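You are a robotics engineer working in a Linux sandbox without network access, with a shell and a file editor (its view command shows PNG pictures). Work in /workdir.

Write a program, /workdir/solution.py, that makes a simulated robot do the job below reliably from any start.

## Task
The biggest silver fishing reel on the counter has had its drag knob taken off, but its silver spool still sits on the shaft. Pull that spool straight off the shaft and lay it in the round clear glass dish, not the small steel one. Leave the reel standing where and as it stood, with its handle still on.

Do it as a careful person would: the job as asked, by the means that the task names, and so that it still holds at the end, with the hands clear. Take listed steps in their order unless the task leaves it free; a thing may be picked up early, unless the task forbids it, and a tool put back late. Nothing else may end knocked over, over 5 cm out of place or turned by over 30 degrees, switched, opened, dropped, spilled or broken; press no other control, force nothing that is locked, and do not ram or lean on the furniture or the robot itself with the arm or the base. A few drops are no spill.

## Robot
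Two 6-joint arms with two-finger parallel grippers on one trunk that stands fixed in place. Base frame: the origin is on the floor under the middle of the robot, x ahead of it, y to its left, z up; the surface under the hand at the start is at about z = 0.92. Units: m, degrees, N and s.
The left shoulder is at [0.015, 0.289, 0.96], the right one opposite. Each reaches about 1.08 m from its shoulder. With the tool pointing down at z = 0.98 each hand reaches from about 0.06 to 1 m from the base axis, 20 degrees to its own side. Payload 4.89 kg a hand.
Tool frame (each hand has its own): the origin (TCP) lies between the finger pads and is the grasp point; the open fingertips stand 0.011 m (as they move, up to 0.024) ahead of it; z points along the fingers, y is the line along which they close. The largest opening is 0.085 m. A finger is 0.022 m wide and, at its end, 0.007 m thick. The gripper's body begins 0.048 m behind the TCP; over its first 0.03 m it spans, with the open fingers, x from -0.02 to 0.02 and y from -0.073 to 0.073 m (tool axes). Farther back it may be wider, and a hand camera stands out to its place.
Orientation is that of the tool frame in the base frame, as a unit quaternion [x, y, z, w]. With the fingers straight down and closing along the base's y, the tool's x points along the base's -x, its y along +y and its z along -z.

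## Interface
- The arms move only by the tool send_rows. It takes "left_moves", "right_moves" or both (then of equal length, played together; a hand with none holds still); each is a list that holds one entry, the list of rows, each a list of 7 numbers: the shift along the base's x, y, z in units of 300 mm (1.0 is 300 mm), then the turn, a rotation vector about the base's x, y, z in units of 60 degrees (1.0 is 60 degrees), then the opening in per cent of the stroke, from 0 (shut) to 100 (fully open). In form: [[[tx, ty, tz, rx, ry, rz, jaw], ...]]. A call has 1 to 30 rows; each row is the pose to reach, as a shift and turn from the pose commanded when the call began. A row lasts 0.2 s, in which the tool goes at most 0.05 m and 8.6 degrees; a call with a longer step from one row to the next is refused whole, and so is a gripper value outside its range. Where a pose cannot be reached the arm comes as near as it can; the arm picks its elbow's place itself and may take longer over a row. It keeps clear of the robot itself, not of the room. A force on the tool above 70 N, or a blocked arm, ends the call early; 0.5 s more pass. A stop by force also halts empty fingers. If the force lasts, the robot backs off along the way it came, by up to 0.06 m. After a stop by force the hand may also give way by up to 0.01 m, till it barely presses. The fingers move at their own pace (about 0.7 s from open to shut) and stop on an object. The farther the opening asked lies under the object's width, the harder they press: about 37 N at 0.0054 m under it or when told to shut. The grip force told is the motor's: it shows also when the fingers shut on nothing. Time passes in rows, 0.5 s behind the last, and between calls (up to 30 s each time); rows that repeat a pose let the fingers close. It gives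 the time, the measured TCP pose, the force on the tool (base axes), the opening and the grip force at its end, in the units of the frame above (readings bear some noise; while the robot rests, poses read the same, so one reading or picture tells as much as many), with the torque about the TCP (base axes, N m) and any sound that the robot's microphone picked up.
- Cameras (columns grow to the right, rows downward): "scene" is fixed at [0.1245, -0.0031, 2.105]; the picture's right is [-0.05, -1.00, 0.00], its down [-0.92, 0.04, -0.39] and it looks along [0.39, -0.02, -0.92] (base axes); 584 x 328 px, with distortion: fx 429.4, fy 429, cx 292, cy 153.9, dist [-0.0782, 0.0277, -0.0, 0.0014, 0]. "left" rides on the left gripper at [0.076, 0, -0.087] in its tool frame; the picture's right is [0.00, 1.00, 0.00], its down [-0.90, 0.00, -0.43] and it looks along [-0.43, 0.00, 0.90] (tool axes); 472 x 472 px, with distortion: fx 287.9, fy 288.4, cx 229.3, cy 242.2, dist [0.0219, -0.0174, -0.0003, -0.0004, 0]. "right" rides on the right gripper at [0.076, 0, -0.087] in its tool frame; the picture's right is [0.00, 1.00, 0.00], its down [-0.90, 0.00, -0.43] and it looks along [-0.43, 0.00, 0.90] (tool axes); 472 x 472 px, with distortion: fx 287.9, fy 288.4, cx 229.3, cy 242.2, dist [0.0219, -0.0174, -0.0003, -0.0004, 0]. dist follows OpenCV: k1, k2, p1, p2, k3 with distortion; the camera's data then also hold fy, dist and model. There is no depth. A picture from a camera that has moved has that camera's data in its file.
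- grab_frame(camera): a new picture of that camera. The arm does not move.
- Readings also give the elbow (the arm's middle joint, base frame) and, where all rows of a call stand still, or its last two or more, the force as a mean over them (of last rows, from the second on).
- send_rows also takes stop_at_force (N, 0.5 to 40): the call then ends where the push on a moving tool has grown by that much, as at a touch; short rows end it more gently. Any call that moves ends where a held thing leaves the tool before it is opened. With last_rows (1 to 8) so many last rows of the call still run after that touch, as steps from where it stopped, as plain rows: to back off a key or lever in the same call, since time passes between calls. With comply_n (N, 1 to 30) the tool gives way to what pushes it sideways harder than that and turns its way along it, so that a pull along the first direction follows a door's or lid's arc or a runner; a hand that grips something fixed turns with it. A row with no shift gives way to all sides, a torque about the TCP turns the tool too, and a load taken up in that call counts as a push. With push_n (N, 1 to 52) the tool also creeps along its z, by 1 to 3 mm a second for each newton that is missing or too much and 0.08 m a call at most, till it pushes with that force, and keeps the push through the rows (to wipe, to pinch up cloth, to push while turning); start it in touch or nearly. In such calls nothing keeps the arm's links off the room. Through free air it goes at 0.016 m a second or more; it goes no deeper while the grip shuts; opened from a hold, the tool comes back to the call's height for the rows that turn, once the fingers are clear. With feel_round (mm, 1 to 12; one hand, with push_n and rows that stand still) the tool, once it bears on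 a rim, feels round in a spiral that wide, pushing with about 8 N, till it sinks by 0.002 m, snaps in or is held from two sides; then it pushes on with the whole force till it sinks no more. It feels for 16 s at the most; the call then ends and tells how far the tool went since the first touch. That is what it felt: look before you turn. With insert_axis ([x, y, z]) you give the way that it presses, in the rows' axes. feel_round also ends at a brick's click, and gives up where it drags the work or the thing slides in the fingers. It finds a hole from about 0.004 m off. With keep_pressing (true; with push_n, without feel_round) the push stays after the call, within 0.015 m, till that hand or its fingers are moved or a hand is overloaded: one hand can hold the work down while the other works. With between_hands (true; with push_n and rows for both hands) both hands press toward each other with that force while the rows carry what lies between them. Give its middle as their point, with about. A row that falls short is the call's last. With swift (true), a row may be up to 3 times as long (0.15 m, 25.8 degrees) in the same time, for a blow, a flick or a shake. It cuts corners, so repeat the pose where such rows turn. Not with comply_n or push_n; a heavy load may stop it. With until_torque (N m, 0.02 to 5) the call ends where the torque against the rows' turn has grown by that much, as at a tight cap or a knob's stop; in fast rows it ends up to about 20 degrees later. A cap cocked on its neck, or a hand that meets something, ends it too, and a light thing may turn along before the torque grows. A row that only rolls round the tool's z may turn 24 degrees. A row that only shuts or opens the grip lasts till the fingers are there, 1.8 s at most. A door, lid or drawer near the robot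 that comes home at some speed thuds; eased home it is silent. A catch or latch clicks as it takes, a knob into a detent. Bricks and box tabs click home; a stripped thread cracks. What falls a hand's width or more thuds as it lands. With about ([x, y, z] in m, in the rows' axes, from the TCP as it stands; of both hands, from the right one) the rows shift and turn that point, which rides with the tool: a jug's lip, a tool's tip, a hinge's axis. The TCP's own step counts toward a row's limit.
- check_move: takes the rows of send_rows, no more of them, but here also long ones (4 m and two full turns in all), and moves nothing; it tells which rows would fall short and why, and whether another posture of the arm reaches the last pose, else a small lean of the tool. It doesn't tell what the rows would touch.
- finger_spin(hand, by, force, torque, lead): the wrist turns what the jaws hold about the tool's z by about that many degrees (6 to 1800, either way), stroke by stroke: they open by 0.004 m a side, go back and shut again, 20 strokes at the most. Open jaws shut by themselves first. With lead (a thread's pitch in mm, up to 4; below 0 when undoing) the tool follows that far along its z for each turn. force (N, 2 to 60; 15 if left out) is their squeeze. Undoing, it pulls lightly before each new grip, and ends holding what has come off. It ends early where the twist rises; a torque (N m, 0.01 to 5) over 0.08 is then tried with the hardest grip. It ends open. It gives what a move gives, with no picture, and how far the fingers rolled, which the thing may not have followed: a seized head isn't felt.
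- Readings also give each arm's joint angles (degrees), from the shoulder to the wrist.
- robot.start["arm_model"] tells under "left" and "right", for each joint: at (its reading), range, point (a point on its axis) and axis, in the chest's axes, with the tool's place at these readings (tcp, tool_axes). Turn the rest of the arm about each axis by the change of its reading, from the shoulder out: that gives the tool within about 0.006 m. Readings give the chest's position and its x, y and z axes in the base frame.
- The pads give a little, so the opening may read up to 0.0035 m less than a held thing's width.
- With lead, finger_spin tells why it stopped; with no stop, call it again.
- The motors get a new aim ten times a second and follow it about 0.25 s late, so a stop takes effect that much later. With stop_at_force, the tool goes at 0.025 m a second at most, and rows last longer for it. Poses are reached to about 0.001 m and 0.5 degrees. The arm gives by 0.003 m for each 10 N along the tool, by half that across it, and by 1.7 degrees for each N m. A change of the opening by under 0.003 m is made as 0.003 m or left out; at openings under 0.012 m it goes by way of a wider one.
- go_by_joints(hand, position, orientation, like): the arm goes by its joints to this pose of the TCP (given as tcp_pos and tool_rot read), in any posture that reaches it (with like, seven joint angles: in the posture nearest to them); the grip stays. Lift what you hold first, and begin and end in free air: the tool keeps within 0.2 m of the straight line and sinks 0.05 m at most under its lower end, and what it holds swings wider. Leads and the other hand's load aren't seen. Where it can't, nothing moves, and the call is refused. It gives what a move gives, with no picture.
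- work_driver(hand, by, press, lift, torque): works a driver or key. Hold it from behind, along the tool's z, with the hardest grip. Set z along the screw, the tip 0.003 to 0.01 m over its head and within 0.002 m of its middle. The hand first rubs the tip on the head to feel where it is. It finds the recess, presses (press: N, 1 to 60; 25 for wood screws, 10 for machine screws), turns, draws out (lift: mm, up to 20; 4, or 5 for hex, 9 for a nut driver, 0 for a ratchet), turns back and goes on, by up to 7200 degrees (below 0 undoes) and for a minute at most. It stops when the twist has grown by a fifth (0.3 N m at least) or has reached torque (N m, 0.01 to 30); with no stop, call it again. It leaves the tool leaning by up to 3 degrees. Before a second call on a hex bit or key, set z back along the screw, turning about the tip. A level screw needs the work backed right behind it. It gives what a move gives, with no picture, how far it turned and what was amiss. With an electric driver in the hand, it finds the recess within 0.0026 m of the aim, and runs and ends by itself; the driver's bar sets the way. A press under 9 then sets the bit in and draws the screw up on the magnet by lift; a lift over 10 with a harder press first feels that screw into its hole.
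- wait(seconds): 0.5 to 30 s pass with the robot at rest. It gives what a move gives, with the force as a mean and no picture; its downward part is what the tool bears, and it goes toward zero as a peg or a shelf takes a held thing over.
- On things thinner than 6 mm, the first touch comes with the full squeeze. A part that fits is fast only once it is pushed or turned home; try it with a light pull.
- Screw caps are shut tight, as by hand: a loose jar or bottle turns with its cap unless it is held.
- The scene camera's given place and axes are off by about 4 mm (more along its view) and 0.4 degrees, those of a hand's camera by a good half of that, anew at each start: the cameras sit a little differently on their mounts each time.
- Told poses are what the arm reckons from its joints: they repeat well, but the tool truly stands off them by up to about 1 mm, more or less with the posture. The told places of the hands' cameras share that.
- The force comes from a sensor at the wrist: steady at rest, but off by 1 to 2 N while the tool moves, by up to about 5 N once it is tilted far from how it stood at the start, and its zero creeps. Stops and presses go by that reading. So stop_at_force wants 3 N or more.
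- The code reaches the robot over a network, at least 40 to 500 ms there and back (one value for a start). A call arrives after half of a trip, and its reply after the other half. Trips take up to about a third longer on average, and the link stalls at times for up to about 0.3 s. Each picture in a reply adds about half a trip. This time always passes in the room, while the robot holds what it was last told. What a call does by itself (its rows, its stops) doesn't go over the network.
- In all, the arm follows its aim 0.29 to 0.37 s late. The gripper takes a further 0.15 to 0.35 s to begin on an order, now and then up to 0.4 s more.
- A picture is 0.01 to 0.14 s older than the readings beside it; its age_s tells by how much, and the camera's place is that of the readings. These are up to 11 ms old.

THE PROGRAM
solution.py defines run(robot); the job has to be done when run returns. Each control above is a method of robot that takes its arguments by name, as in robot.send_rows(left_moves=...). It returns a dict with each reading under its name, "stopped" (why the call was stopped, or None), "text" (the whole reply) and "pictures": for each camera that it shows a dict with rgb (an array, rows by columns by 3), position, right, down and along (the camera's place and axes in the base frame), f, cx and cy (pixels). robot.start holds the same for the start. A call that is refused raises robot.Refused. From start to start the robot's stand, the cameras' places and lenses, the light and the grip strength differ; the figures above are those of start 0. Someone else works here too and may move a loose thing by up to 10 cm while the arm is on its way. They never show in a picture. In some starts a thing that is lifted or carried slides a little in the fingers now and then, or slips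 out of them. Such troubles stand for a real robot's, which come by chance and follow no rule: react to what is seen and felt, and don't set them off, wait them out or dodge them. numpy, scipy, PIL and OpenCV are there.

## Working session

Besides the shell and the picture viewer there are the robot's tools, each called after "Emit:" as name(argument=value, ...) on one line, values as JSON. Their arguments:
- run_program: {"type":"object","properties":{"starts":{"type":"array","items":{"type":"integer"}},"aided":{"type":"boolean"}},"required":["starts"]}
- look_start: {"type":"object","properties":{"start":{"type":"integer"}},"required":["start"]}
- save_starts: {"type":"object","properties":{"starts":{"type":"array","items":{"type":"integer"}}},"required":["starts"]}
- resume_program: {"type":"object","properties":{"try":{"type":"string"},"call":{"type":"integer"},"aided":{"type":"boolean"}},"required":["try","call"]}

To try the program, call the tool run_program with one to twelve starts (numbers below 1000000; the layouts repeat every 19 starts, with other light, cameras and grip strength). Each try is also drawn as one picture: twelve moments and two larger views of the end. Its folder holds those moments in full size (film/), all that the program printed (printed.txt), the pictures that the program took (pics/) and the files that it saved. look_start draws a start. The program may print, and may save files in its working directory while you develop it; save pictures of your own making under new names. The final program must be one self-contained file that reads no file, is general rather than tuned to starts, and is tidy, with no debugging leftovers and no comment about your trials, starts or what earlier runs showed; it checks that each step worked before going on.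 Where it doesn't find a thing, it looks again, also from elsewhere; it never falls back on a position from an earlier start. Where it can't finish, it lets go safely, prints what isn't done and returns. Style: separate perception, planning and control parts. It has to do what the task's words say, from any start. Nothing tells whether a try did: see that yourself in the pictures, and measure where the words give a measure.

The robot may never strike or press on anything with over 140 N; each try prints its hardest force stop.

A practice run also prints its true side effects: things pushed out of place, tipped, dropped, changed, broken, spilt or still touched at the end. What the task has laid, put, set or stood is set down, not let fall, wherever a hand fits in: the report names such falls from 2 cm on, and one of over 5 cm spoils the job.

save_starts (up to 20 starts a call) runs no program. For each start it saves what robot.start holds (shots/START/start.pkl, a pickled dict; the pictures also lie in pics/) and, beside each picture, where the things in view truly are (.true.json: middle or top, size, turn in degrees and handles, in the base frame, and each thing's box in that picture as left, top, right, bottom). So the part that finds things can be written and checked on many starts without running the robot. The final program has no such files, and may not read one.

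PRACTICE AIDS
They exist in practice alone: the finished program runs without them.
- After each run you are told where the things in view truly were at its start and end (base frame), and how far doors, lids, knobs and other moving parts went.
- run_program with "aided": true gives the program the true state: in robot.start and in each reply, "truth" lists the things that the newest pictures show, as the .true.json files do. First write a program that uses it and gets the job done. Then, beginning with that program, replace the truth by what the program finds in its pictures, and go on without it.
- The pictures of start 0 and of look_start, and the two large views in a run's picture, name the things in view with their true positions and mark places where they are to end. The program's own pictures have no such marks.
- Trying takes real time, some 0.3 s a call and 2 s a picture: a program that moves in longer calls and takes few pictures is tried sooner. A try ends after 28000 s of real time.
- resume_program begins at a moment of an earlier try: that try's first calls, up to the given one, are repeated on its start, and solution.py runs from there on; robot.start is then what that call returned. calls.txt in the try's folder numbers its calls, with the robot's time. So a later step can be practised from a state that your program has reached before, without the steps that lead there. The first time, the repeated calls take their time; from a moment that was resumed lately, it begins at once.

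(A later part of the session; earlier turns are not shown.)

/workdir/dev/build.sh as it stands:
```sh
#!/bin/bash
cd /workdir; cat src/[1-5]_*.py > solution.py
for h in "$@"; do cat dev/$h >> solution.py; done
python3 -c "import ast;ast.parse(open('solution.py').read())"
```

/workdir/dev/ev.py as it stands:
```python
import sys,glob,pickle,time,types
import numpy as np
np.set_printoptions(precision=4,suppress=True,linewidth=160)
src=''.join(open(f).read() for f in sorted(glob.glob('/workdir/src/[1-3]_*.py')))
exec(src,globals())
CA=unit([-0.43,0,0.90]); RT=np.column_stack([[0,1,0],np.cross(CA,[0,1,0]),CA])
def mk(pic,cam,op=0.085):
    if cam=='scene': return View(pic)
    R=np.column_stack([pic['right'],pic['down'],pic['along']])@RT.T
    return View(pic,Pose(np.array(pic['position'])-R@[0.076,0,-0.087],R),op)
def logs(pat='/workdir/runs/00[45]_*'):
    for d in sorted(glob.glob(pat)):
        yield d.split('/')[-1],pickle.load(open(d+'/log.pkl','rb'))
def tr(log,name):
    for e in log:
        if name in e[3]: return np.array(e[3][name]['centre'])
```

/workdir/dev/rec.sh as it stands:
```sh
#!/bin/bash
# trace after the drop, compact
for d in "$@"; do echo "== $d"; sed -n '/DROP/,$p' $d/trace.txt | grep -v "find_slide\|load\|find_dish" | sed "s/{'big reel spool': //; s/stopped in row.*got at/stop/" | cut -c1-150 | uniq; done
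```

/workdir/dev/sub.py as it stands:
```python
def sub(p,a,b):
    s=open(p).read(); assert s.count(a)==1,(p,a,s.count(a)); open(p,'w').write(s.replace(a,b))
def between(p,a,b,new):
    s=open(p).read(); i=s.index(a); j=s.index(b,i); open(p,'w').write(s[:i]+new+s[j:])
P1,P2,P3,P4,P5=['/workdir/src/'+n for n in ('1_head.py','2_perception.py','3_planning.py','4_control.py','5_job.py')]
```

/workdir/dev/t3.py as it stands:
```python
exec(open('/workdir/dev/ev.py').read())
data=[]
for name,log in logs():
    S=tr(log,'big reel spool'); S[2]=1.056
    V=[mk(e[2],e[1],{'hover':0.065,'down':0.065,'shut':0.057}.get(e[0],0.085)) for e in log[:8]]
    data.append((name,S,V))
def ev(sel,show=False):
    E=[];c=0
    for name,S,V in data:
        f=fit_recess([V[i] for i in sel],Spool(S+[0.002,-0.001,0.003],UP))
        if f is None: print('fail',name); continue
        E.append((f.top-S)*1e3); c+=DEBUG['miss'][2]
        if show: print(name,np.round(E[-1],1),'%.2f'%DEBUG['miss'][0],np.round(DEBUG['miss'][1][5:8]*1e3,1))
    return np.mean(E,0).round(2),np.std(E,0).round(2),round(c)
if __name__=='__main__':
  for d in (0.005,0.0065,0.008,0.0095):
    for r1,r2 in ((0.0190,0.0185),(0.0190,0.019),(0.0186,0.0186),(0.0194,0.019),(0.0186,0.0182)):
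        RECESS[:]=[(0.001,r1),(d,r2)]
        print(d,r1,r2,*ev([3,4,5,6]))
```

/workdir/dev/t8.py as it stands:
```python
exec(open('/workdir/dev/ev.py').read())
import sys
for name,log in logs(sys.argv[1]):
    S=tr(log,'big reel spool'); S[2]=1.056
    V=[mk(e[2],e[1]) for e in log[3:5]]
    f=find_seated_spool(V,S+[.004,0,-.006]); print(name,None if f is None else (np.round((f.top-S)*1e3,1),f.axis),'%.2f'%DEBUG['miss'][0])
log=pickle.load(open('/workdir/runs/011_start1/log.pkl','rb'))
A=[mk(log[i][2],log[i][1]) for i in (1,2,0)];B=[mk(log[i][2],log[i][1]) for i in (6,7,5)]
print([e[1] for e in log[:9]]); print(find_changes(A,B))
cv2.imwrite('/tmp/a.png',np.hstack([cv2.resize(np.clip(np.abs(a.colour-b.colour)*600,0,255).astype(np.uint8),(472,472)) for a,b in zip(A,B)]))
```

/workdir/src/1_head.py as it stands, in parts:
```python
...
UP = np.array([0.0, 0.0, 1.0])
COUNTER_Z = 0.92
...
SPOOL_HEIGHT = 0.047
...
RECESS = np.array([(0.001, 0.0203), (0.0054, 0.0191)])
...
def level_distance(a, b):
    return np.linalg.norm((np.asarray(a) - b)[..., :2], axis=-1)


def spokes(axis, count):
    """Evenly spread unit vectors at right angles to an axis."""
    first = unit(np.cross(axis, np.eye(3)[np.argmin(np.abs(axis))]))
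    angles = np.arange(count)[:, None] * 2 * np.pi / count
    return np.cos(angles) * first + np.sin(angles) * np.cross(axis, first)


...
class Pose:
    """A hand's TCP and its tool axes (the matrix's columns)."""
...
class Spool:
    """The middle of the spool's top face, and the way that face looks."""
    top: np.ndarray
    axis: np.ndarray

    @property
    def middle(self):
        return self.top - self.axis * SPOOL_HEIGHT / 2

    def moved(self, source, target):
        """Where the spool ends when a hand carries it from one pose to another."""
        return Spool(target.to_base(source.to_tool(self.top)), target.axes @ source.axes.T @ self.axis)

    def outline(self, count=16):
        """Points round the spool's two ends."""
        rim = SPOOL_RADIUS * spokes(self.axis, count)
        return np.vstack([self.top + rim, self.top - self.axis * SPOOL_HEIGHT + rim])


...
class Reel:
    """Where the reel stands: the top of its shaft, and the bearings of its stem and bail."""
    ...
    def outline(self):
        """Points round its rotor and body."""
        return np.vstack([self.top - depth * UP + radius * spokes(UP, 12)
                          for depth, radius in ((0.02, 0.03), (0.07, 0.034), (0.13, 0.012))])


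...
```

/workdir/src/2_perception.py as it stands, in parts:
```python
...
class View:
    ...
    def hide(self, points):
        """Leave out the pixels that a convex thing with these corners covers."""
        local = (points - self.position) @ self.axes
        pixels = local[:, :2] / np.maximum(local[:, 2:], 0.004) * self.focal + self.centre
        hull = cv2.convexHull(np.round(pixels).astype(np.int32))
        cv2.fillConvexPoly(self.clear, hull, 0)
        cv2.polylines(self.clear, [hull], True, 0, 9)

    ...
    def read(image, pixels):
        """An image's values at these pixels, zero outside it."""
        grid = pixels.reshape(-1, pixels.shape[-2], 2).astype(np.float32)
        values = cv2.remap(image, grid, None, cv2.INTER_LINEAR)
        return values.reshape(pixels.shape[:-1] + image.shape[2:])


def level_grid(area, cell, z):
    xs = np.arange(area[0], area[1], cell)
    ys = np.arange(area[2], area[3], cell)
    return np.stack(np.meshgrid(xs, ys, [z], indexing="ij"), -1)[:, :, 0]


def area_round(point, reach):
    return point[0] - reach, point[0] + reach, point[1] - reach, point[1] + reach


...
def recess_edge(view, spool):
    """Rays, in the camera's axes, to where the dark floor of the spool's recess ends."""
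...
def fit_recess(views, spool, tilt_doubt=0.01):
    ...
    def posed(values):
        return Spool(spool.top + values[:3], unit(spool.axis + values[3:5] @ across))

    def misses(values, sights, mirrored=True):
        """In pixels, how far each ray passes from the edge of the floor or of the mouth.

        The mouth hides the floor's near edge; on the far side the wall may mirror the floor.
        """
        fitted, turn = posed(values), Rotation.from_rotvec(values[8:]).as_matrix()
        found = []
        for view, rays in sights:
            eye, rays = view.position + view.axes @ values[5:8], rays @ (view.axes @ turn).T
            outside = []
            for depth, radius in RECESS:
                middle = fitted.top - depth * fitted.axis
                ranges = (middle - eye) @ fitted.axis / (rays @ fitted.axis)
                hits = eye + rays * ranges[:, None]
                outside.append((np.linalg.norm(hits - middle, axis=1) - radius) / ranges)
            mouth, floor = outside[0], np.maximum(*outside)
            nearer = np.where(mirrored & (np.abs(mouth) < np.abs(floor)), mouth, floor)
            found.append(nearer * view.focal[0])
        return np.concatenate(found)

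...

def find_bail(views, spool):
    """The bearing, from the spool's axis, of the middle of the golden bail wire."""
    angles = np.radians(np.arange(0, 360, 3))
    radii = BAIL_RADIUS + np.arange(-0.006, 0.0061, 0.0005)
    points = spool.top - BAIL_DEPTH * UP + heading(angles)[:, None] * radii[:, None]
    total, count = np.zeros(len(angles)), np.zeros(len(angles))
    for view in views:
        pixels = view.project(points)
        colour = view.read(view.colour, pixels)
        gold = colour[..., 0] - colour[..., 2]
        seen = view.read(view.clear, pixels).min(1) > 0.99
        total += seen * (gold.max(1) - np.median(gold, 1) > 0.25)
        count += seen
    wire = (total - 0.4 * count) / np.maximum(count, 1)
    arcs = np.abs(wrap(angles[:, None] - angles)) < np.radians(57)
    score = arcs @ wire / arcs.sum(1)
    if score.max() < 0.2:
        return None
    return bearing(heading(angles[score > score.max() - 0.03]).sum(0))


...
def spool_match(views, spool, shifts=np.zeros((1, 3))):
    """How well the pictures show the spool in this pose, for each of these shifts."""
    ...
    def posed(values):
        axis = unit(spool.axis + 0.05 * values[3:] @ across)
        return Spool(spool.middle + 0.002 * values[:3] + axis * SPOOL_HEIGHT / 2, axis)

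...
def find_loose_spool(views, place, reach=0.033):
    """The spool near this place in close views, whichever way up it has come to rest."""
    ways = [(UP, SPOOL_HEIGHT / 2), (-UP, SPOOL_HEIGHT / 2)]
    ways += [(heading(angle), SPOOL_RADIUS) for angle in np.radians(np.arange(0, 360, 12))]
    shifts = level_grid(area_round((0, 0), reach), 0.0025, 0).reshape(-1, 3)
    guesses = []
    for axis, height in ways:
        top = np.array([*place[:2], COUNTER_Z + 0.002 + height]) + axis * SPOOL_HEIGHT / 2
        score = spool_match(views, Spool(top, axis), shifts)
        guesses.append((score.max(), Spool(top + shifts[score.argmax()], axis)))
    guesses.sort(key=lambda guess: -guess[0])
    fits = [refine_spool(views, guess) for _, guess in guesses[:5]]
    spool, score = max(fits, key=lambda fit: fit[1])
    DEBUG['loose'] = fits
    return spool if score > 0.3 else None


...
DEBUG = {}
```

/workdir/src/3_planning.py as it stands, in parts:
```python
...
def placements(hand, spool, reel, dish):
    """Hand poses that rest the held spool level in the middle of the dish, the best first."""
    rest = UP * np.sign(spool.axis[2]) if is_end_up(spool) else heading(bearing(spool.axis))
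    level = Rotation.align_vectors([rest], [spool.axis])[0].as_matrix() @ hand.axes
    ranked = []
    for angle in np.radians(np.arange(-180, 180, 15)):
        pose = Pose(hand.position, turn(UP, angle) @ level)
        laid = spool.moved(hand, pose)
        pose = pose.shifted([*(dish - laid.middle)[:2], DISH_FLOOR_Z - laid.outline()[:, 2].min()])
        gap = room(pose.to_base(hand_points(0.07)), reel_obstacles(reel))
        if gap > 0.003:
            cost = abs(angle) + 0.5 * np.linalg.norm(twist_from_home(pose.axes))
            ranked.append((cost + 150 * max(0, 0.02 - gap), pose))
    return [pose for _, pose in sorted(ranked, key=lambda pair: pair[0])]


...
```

View /tmp/a.png

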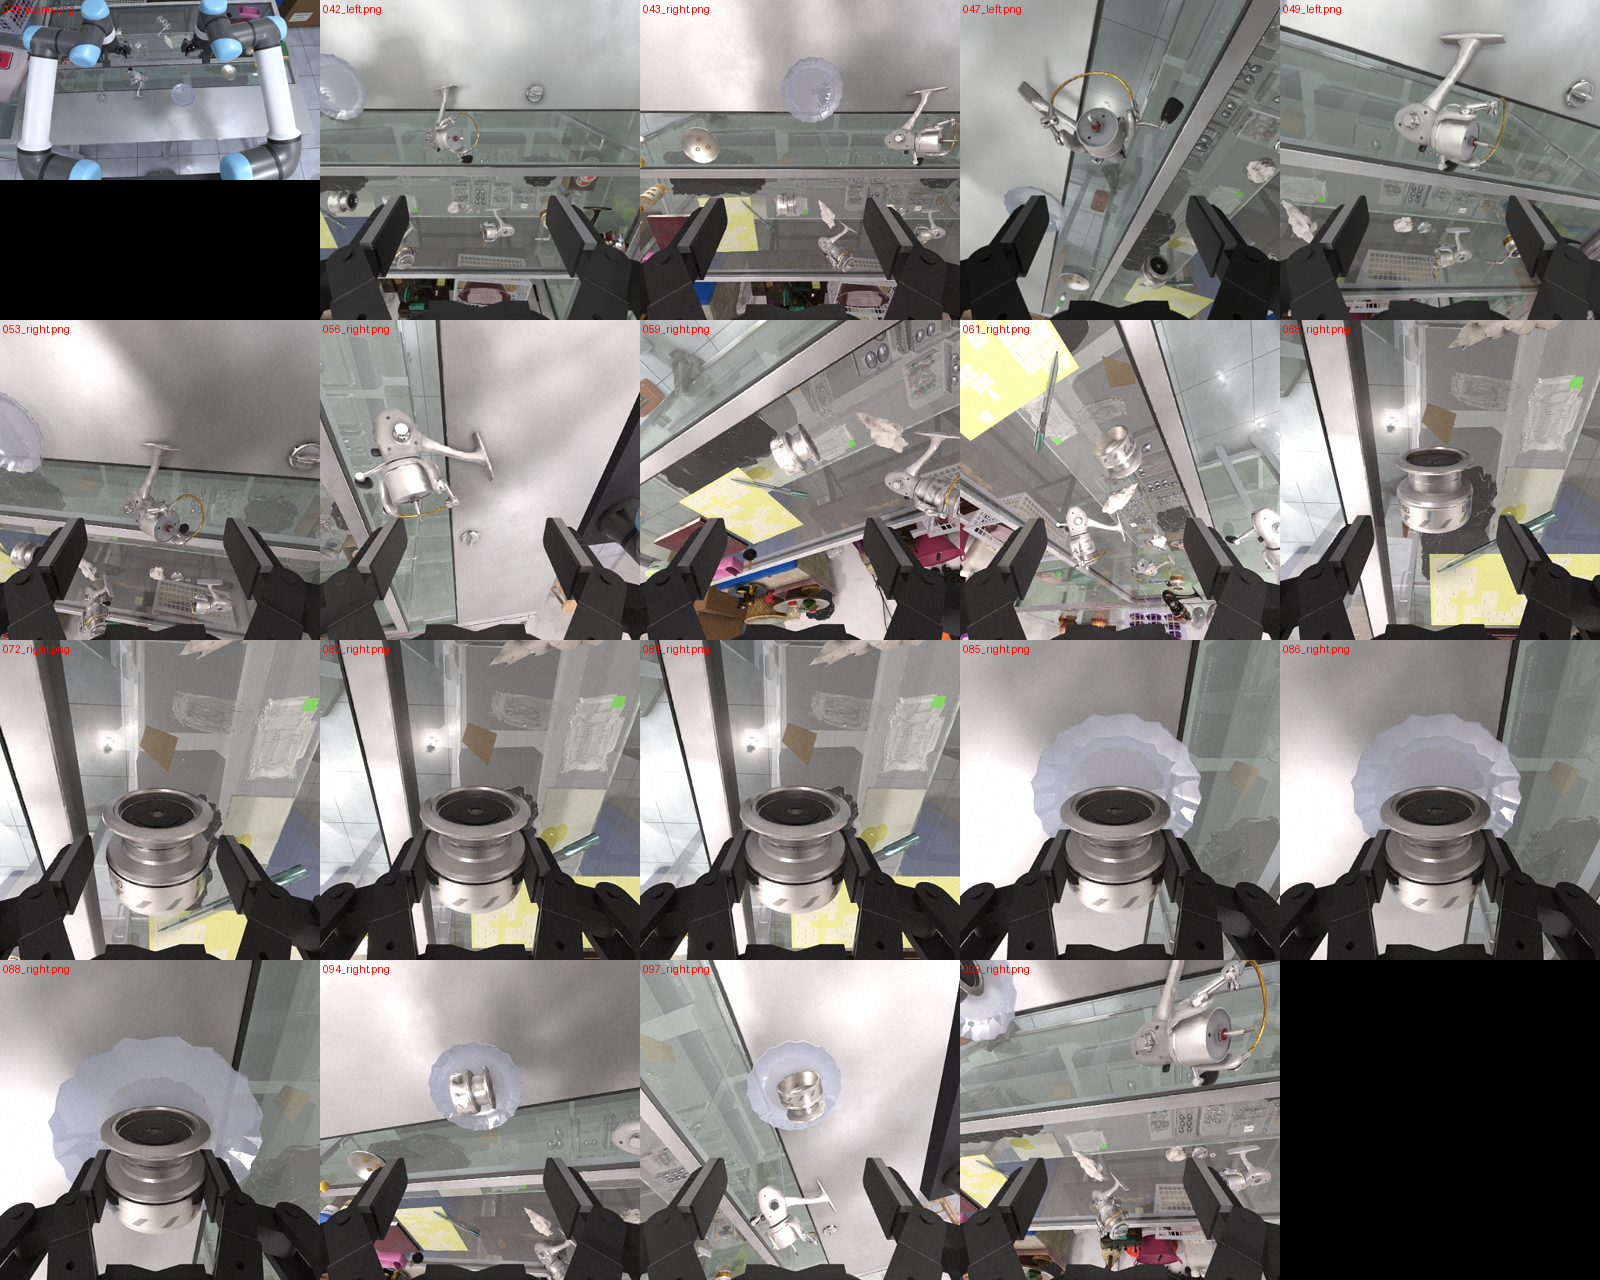

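```bash
cd /workdir && python3 - <<'EOF'
exec(open('/workdir/dev/sub.py').read())
between(P2,"    def misses(values, sights, mirrored=True):","def find_bail",'''    def misses(values, sights, far_side=True):
        """In pixels, how far each ray passes from the edge of the mouth or of the floor.

        The near side shows the mouth. The far side may show either, as the wall mirrors the floor.
        """
        fitted, turn = posed(values), Rotation.from_rotvec(values[8:]).as_matrix()
        found = []
        for view, rays in sights:
            eye, rays = view.position + view.axes @ values[5:8], rays @ (view.axes @ turn).T
            outside = []
            for depth, radius in RECESS:
                middle = fitted.top - depth * fitted.axis
                ranges = (middle - eye) @ fitted.axis / (rays @ fitted.axis)
                hits = eye + rays * ranges[:, None]
                outside.append(np.linalg.norm(hits - middle, axis=1) - radius)
            mouth, floor = outside[0], np.maximum(*outside)
            if far_side:
                off = np.where(np.abs(mouth) < np.abs(floor), mouth, floor)
            else:
                off = np.where(floor - mouth < 0.0025, floor, 0)
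            found.append(off / ranges * view.focal[0])
        return np.concatenate(found)

    def errors(values, sights, far_side=True):
        off = misses(values, sights, far_side)
        return np.concatenate([0.5 * off / np.sqrt(1 + np.abs(off)), values / doubt])

    values = np.zeros(len(doubt))
    for far_side in (False, False, True, True):
        sights = [(view, recess_edge(view, posed(values))) for view in views]
        sights = [(view, rays) for view, rays in sights if len(rays) >= 24]
        if len(sights) < min(2, len(views)) or sights[-1][0] is not views[-1]:
            return None
        values = least_squares(errors, values, x_scale=doubt, args=(sights, far_side)).x
    DEBUG['miss'] = np.median(np.abs(misses(values, sights))), values, (errors(values, sights) ** 2).sum()
    worst = max(np.median(np.abs(misses(values, [sight]))) for sight in sights)
    return posed(values) if worst < 1.0 else None


''')
between(P2,"    ways = [(UP, SPOOL_HEIGHT / 2)","    guesses.sort",'''    shifts = level_grid(area_round((0, 0), reach), 0.0025, 0).reshape(-1, 3)
    guesses = []
    for tilt, count in ((0, 1), (25, 8), (60, 12), (90, 30), (120, 12), (155, 8), (180, 1)):
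        for axis in np.cos(np.radians(tilt)) * UP + np.sin(np.radians(tilt)) * spokes(UP, count):
            spool = Spool(np.zeros(3), axis)
            top = np.array([*(place - spool.middle)[:2], COUNTER_Z + 0.002 - spool.lowest])
            score = spool_match(views, Spool(top, axis), shifts)
            guesses.append((score.max(), Spool(top + shifts[score.argmax()], axis)))
''')
sub(P1,'''    def moved(self, source''','''    @property
    def lowest(self):
        return self.outline()[:, 2].min()

    def moved(self, source''')
for p in (P3,P5):
    s=open(p).read(); s=s.replace(".outline()[:, 2].min()",".lowest"); open(p,'w').write(s)
EOF
cat > dev/t9.py <<'EOF'
# loose-spool fits on all close view pairs in the logs where the spool is off the reel and not held
exec(open('/workdir/dev/ev.py').read())
import sys
def hand_of(pic):
    R=np.column_stack([pic['right'],pic['down'],pic['along']])@RT.T
    return Pose(np.array(pic['position'])-R@[0.076,0,-0.087],R)
for name,log in logs(sys.argv[1]):
    S=tr(log,'big reel spool'); S[2]=1.056; reel=Reel(S,np.pi,2.2); i=5
    while i<len(log)-1:
        a,b=log[i],log[i+1]; i+=1
        if a[1]=='scene' or a[1]!=b[1]: continue
        ha,hb=hand_of(a[2]),hand_of(b[2])
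        if abs(ha.position[2]-hb.position[2])>.002 or ha.axes[2,2]<-.99 or level_distance(ha.position,hb.position)<.04: continue
        T=a[3].get('big reel spool') or b[3].get('big reel spool')
        if not T or level_distance(T['centre'],(ha.position+hb.position)/2)>.12: continue
        V=[mk(e[2],e[1]) for e in (a,b)]
        for v in V: v.hide(reel.outline())
        t=time.time(); f=find_loose_spool(V,np.array(T['centre'])+[0.012,-0.01,0]); t=time.time()-t
        print(name,i-1,T['centre'],T.get('tilt'),None if f is None else (np.round((f.middle-T['centre'])*1e3,1).tolist(),round(np.degrees(np.arccos(f.axis[2])))),[round(float(x[1]),2) for x in DEBUG['loose']],round(t,1)); i+=1
EOF
sed -i '/^log=pickle/,$d' dev/t8.py; python3 dev/t8.py '/workdir/runs/01[12]_*'; python3 - <<'EOF'
__name__='x'
exec(open('/workdir/dev/t3.py').read())
print(ev([3,4,5,6]),ev([3,4]))
EOF
python3 dev/t9.py '/workdir/runs/012_*'
```

```text
011_start0 (array([ 0.4,  0.8, -0.4]), array([ 0.    , -0.0002,  1.    ])) 0.17
011_start1 (array([ 1.5,  0. , -0.1]), array([ 0.0054, -0.0013,  1.    ])) 0.43
011_start3 (array([-0.7, -0.7, -0.6]), array([0.0006, 0.0003, 1.    ])) 0.13
011_start4 (array([ 0.2, -0.6, -1.5]), array([0.0012, 0.0005, 1.    ])) 0.11
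012_start0 (array([ 0.5,  1. , -0. ]), array([-0.0007, -0.0018,  1.    ])) 0.20
012_start1 (array([ 1.5, -0.1, -0.5]), array([ 0.0035, -0.0025,  1.    ])) 0.31
012_start4 (array([-0. , -0.7, -1.6]), array([0.002 , 0.0004, 1.    ])) 0.20
012_start6 (array([ 1. , -0.2,  1.2]), array([ 0.0008, -0.0007,  1.    ])) 0.14
(array([0.41, 0.21, 0.83]), array([0.67, 0.68, 2.57]), 141) (array([0.46, 0.18, 0.6 ]), array([0.73, 0.68, 2.54]), 96)
012_start0 16 [0.84, -0.19, 0.949] 92 ([0.8, -1.9, 2.3], 92) [0.43, 0.32, 0.43, 0.24, 0.19] 4.9
012_start0 25 [0.549, -0.129, 0.952] 92 ([0.3, -0.5, 1.9], 93) [0.5, 0.5, 0.27, 0.34, 0.21] 4.9
012_start1 12 [0.671, -0.033, 0.954] 27 ([0.3, -1.6, -0.0], 26) [0.68, 0.56, 0.55, 0.49, 0.47] 5.3
012_start1 16 [0.671, -0.033, 0.954] 27 ([0.5, -1.2, -0.0], 25) [0.67, 0.5, 0.67, 0.43, 0.45] 6.1
012_start1 25 [0.607, -0.083, 0.947] 0 ([0.5, -0.9, 0.3], 3) [0.75, 0.74, 0.56, 0.61, 0.66] 4.8
012_start4 14 [0.751, -0.024, 0.943] 0 ([1.1, 2.8, 2.5], 2) [0.61, 0.53, 0.55, 0.56, 0.55] 5.5
012_start4 23 [0.603, -0.083, 0.947] 0 ([-0.9, 5.3, -3.4], 3) [0.64, 0.6, 0.56, 0.57, 0.52] 4.1
012_start6 14 [0.67, -0.049, 0.943] 0 ([0.3, -0.0, -1.4], 4) [0.72, 0.58, 0.67, 0.71, 0.71] 4.0
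012_start6 19 [0.671, -0.049, 0.987] 0 None [0.25, 0.24, 0.26, 0.24, 0.21] 3.7
012_start6 23 [0.555, -0.131, 0.947] 0 ([-0.7, -0.4, -2.3], 0) [0.76, 0.65, 0.6, 0.56, 0.59] 4.2
```

```bash
cd /workdir && echo "VERB = 0" > dev/quiet.py && dev/build.sh quiet.py trace.py
```

```text
(no output)
```

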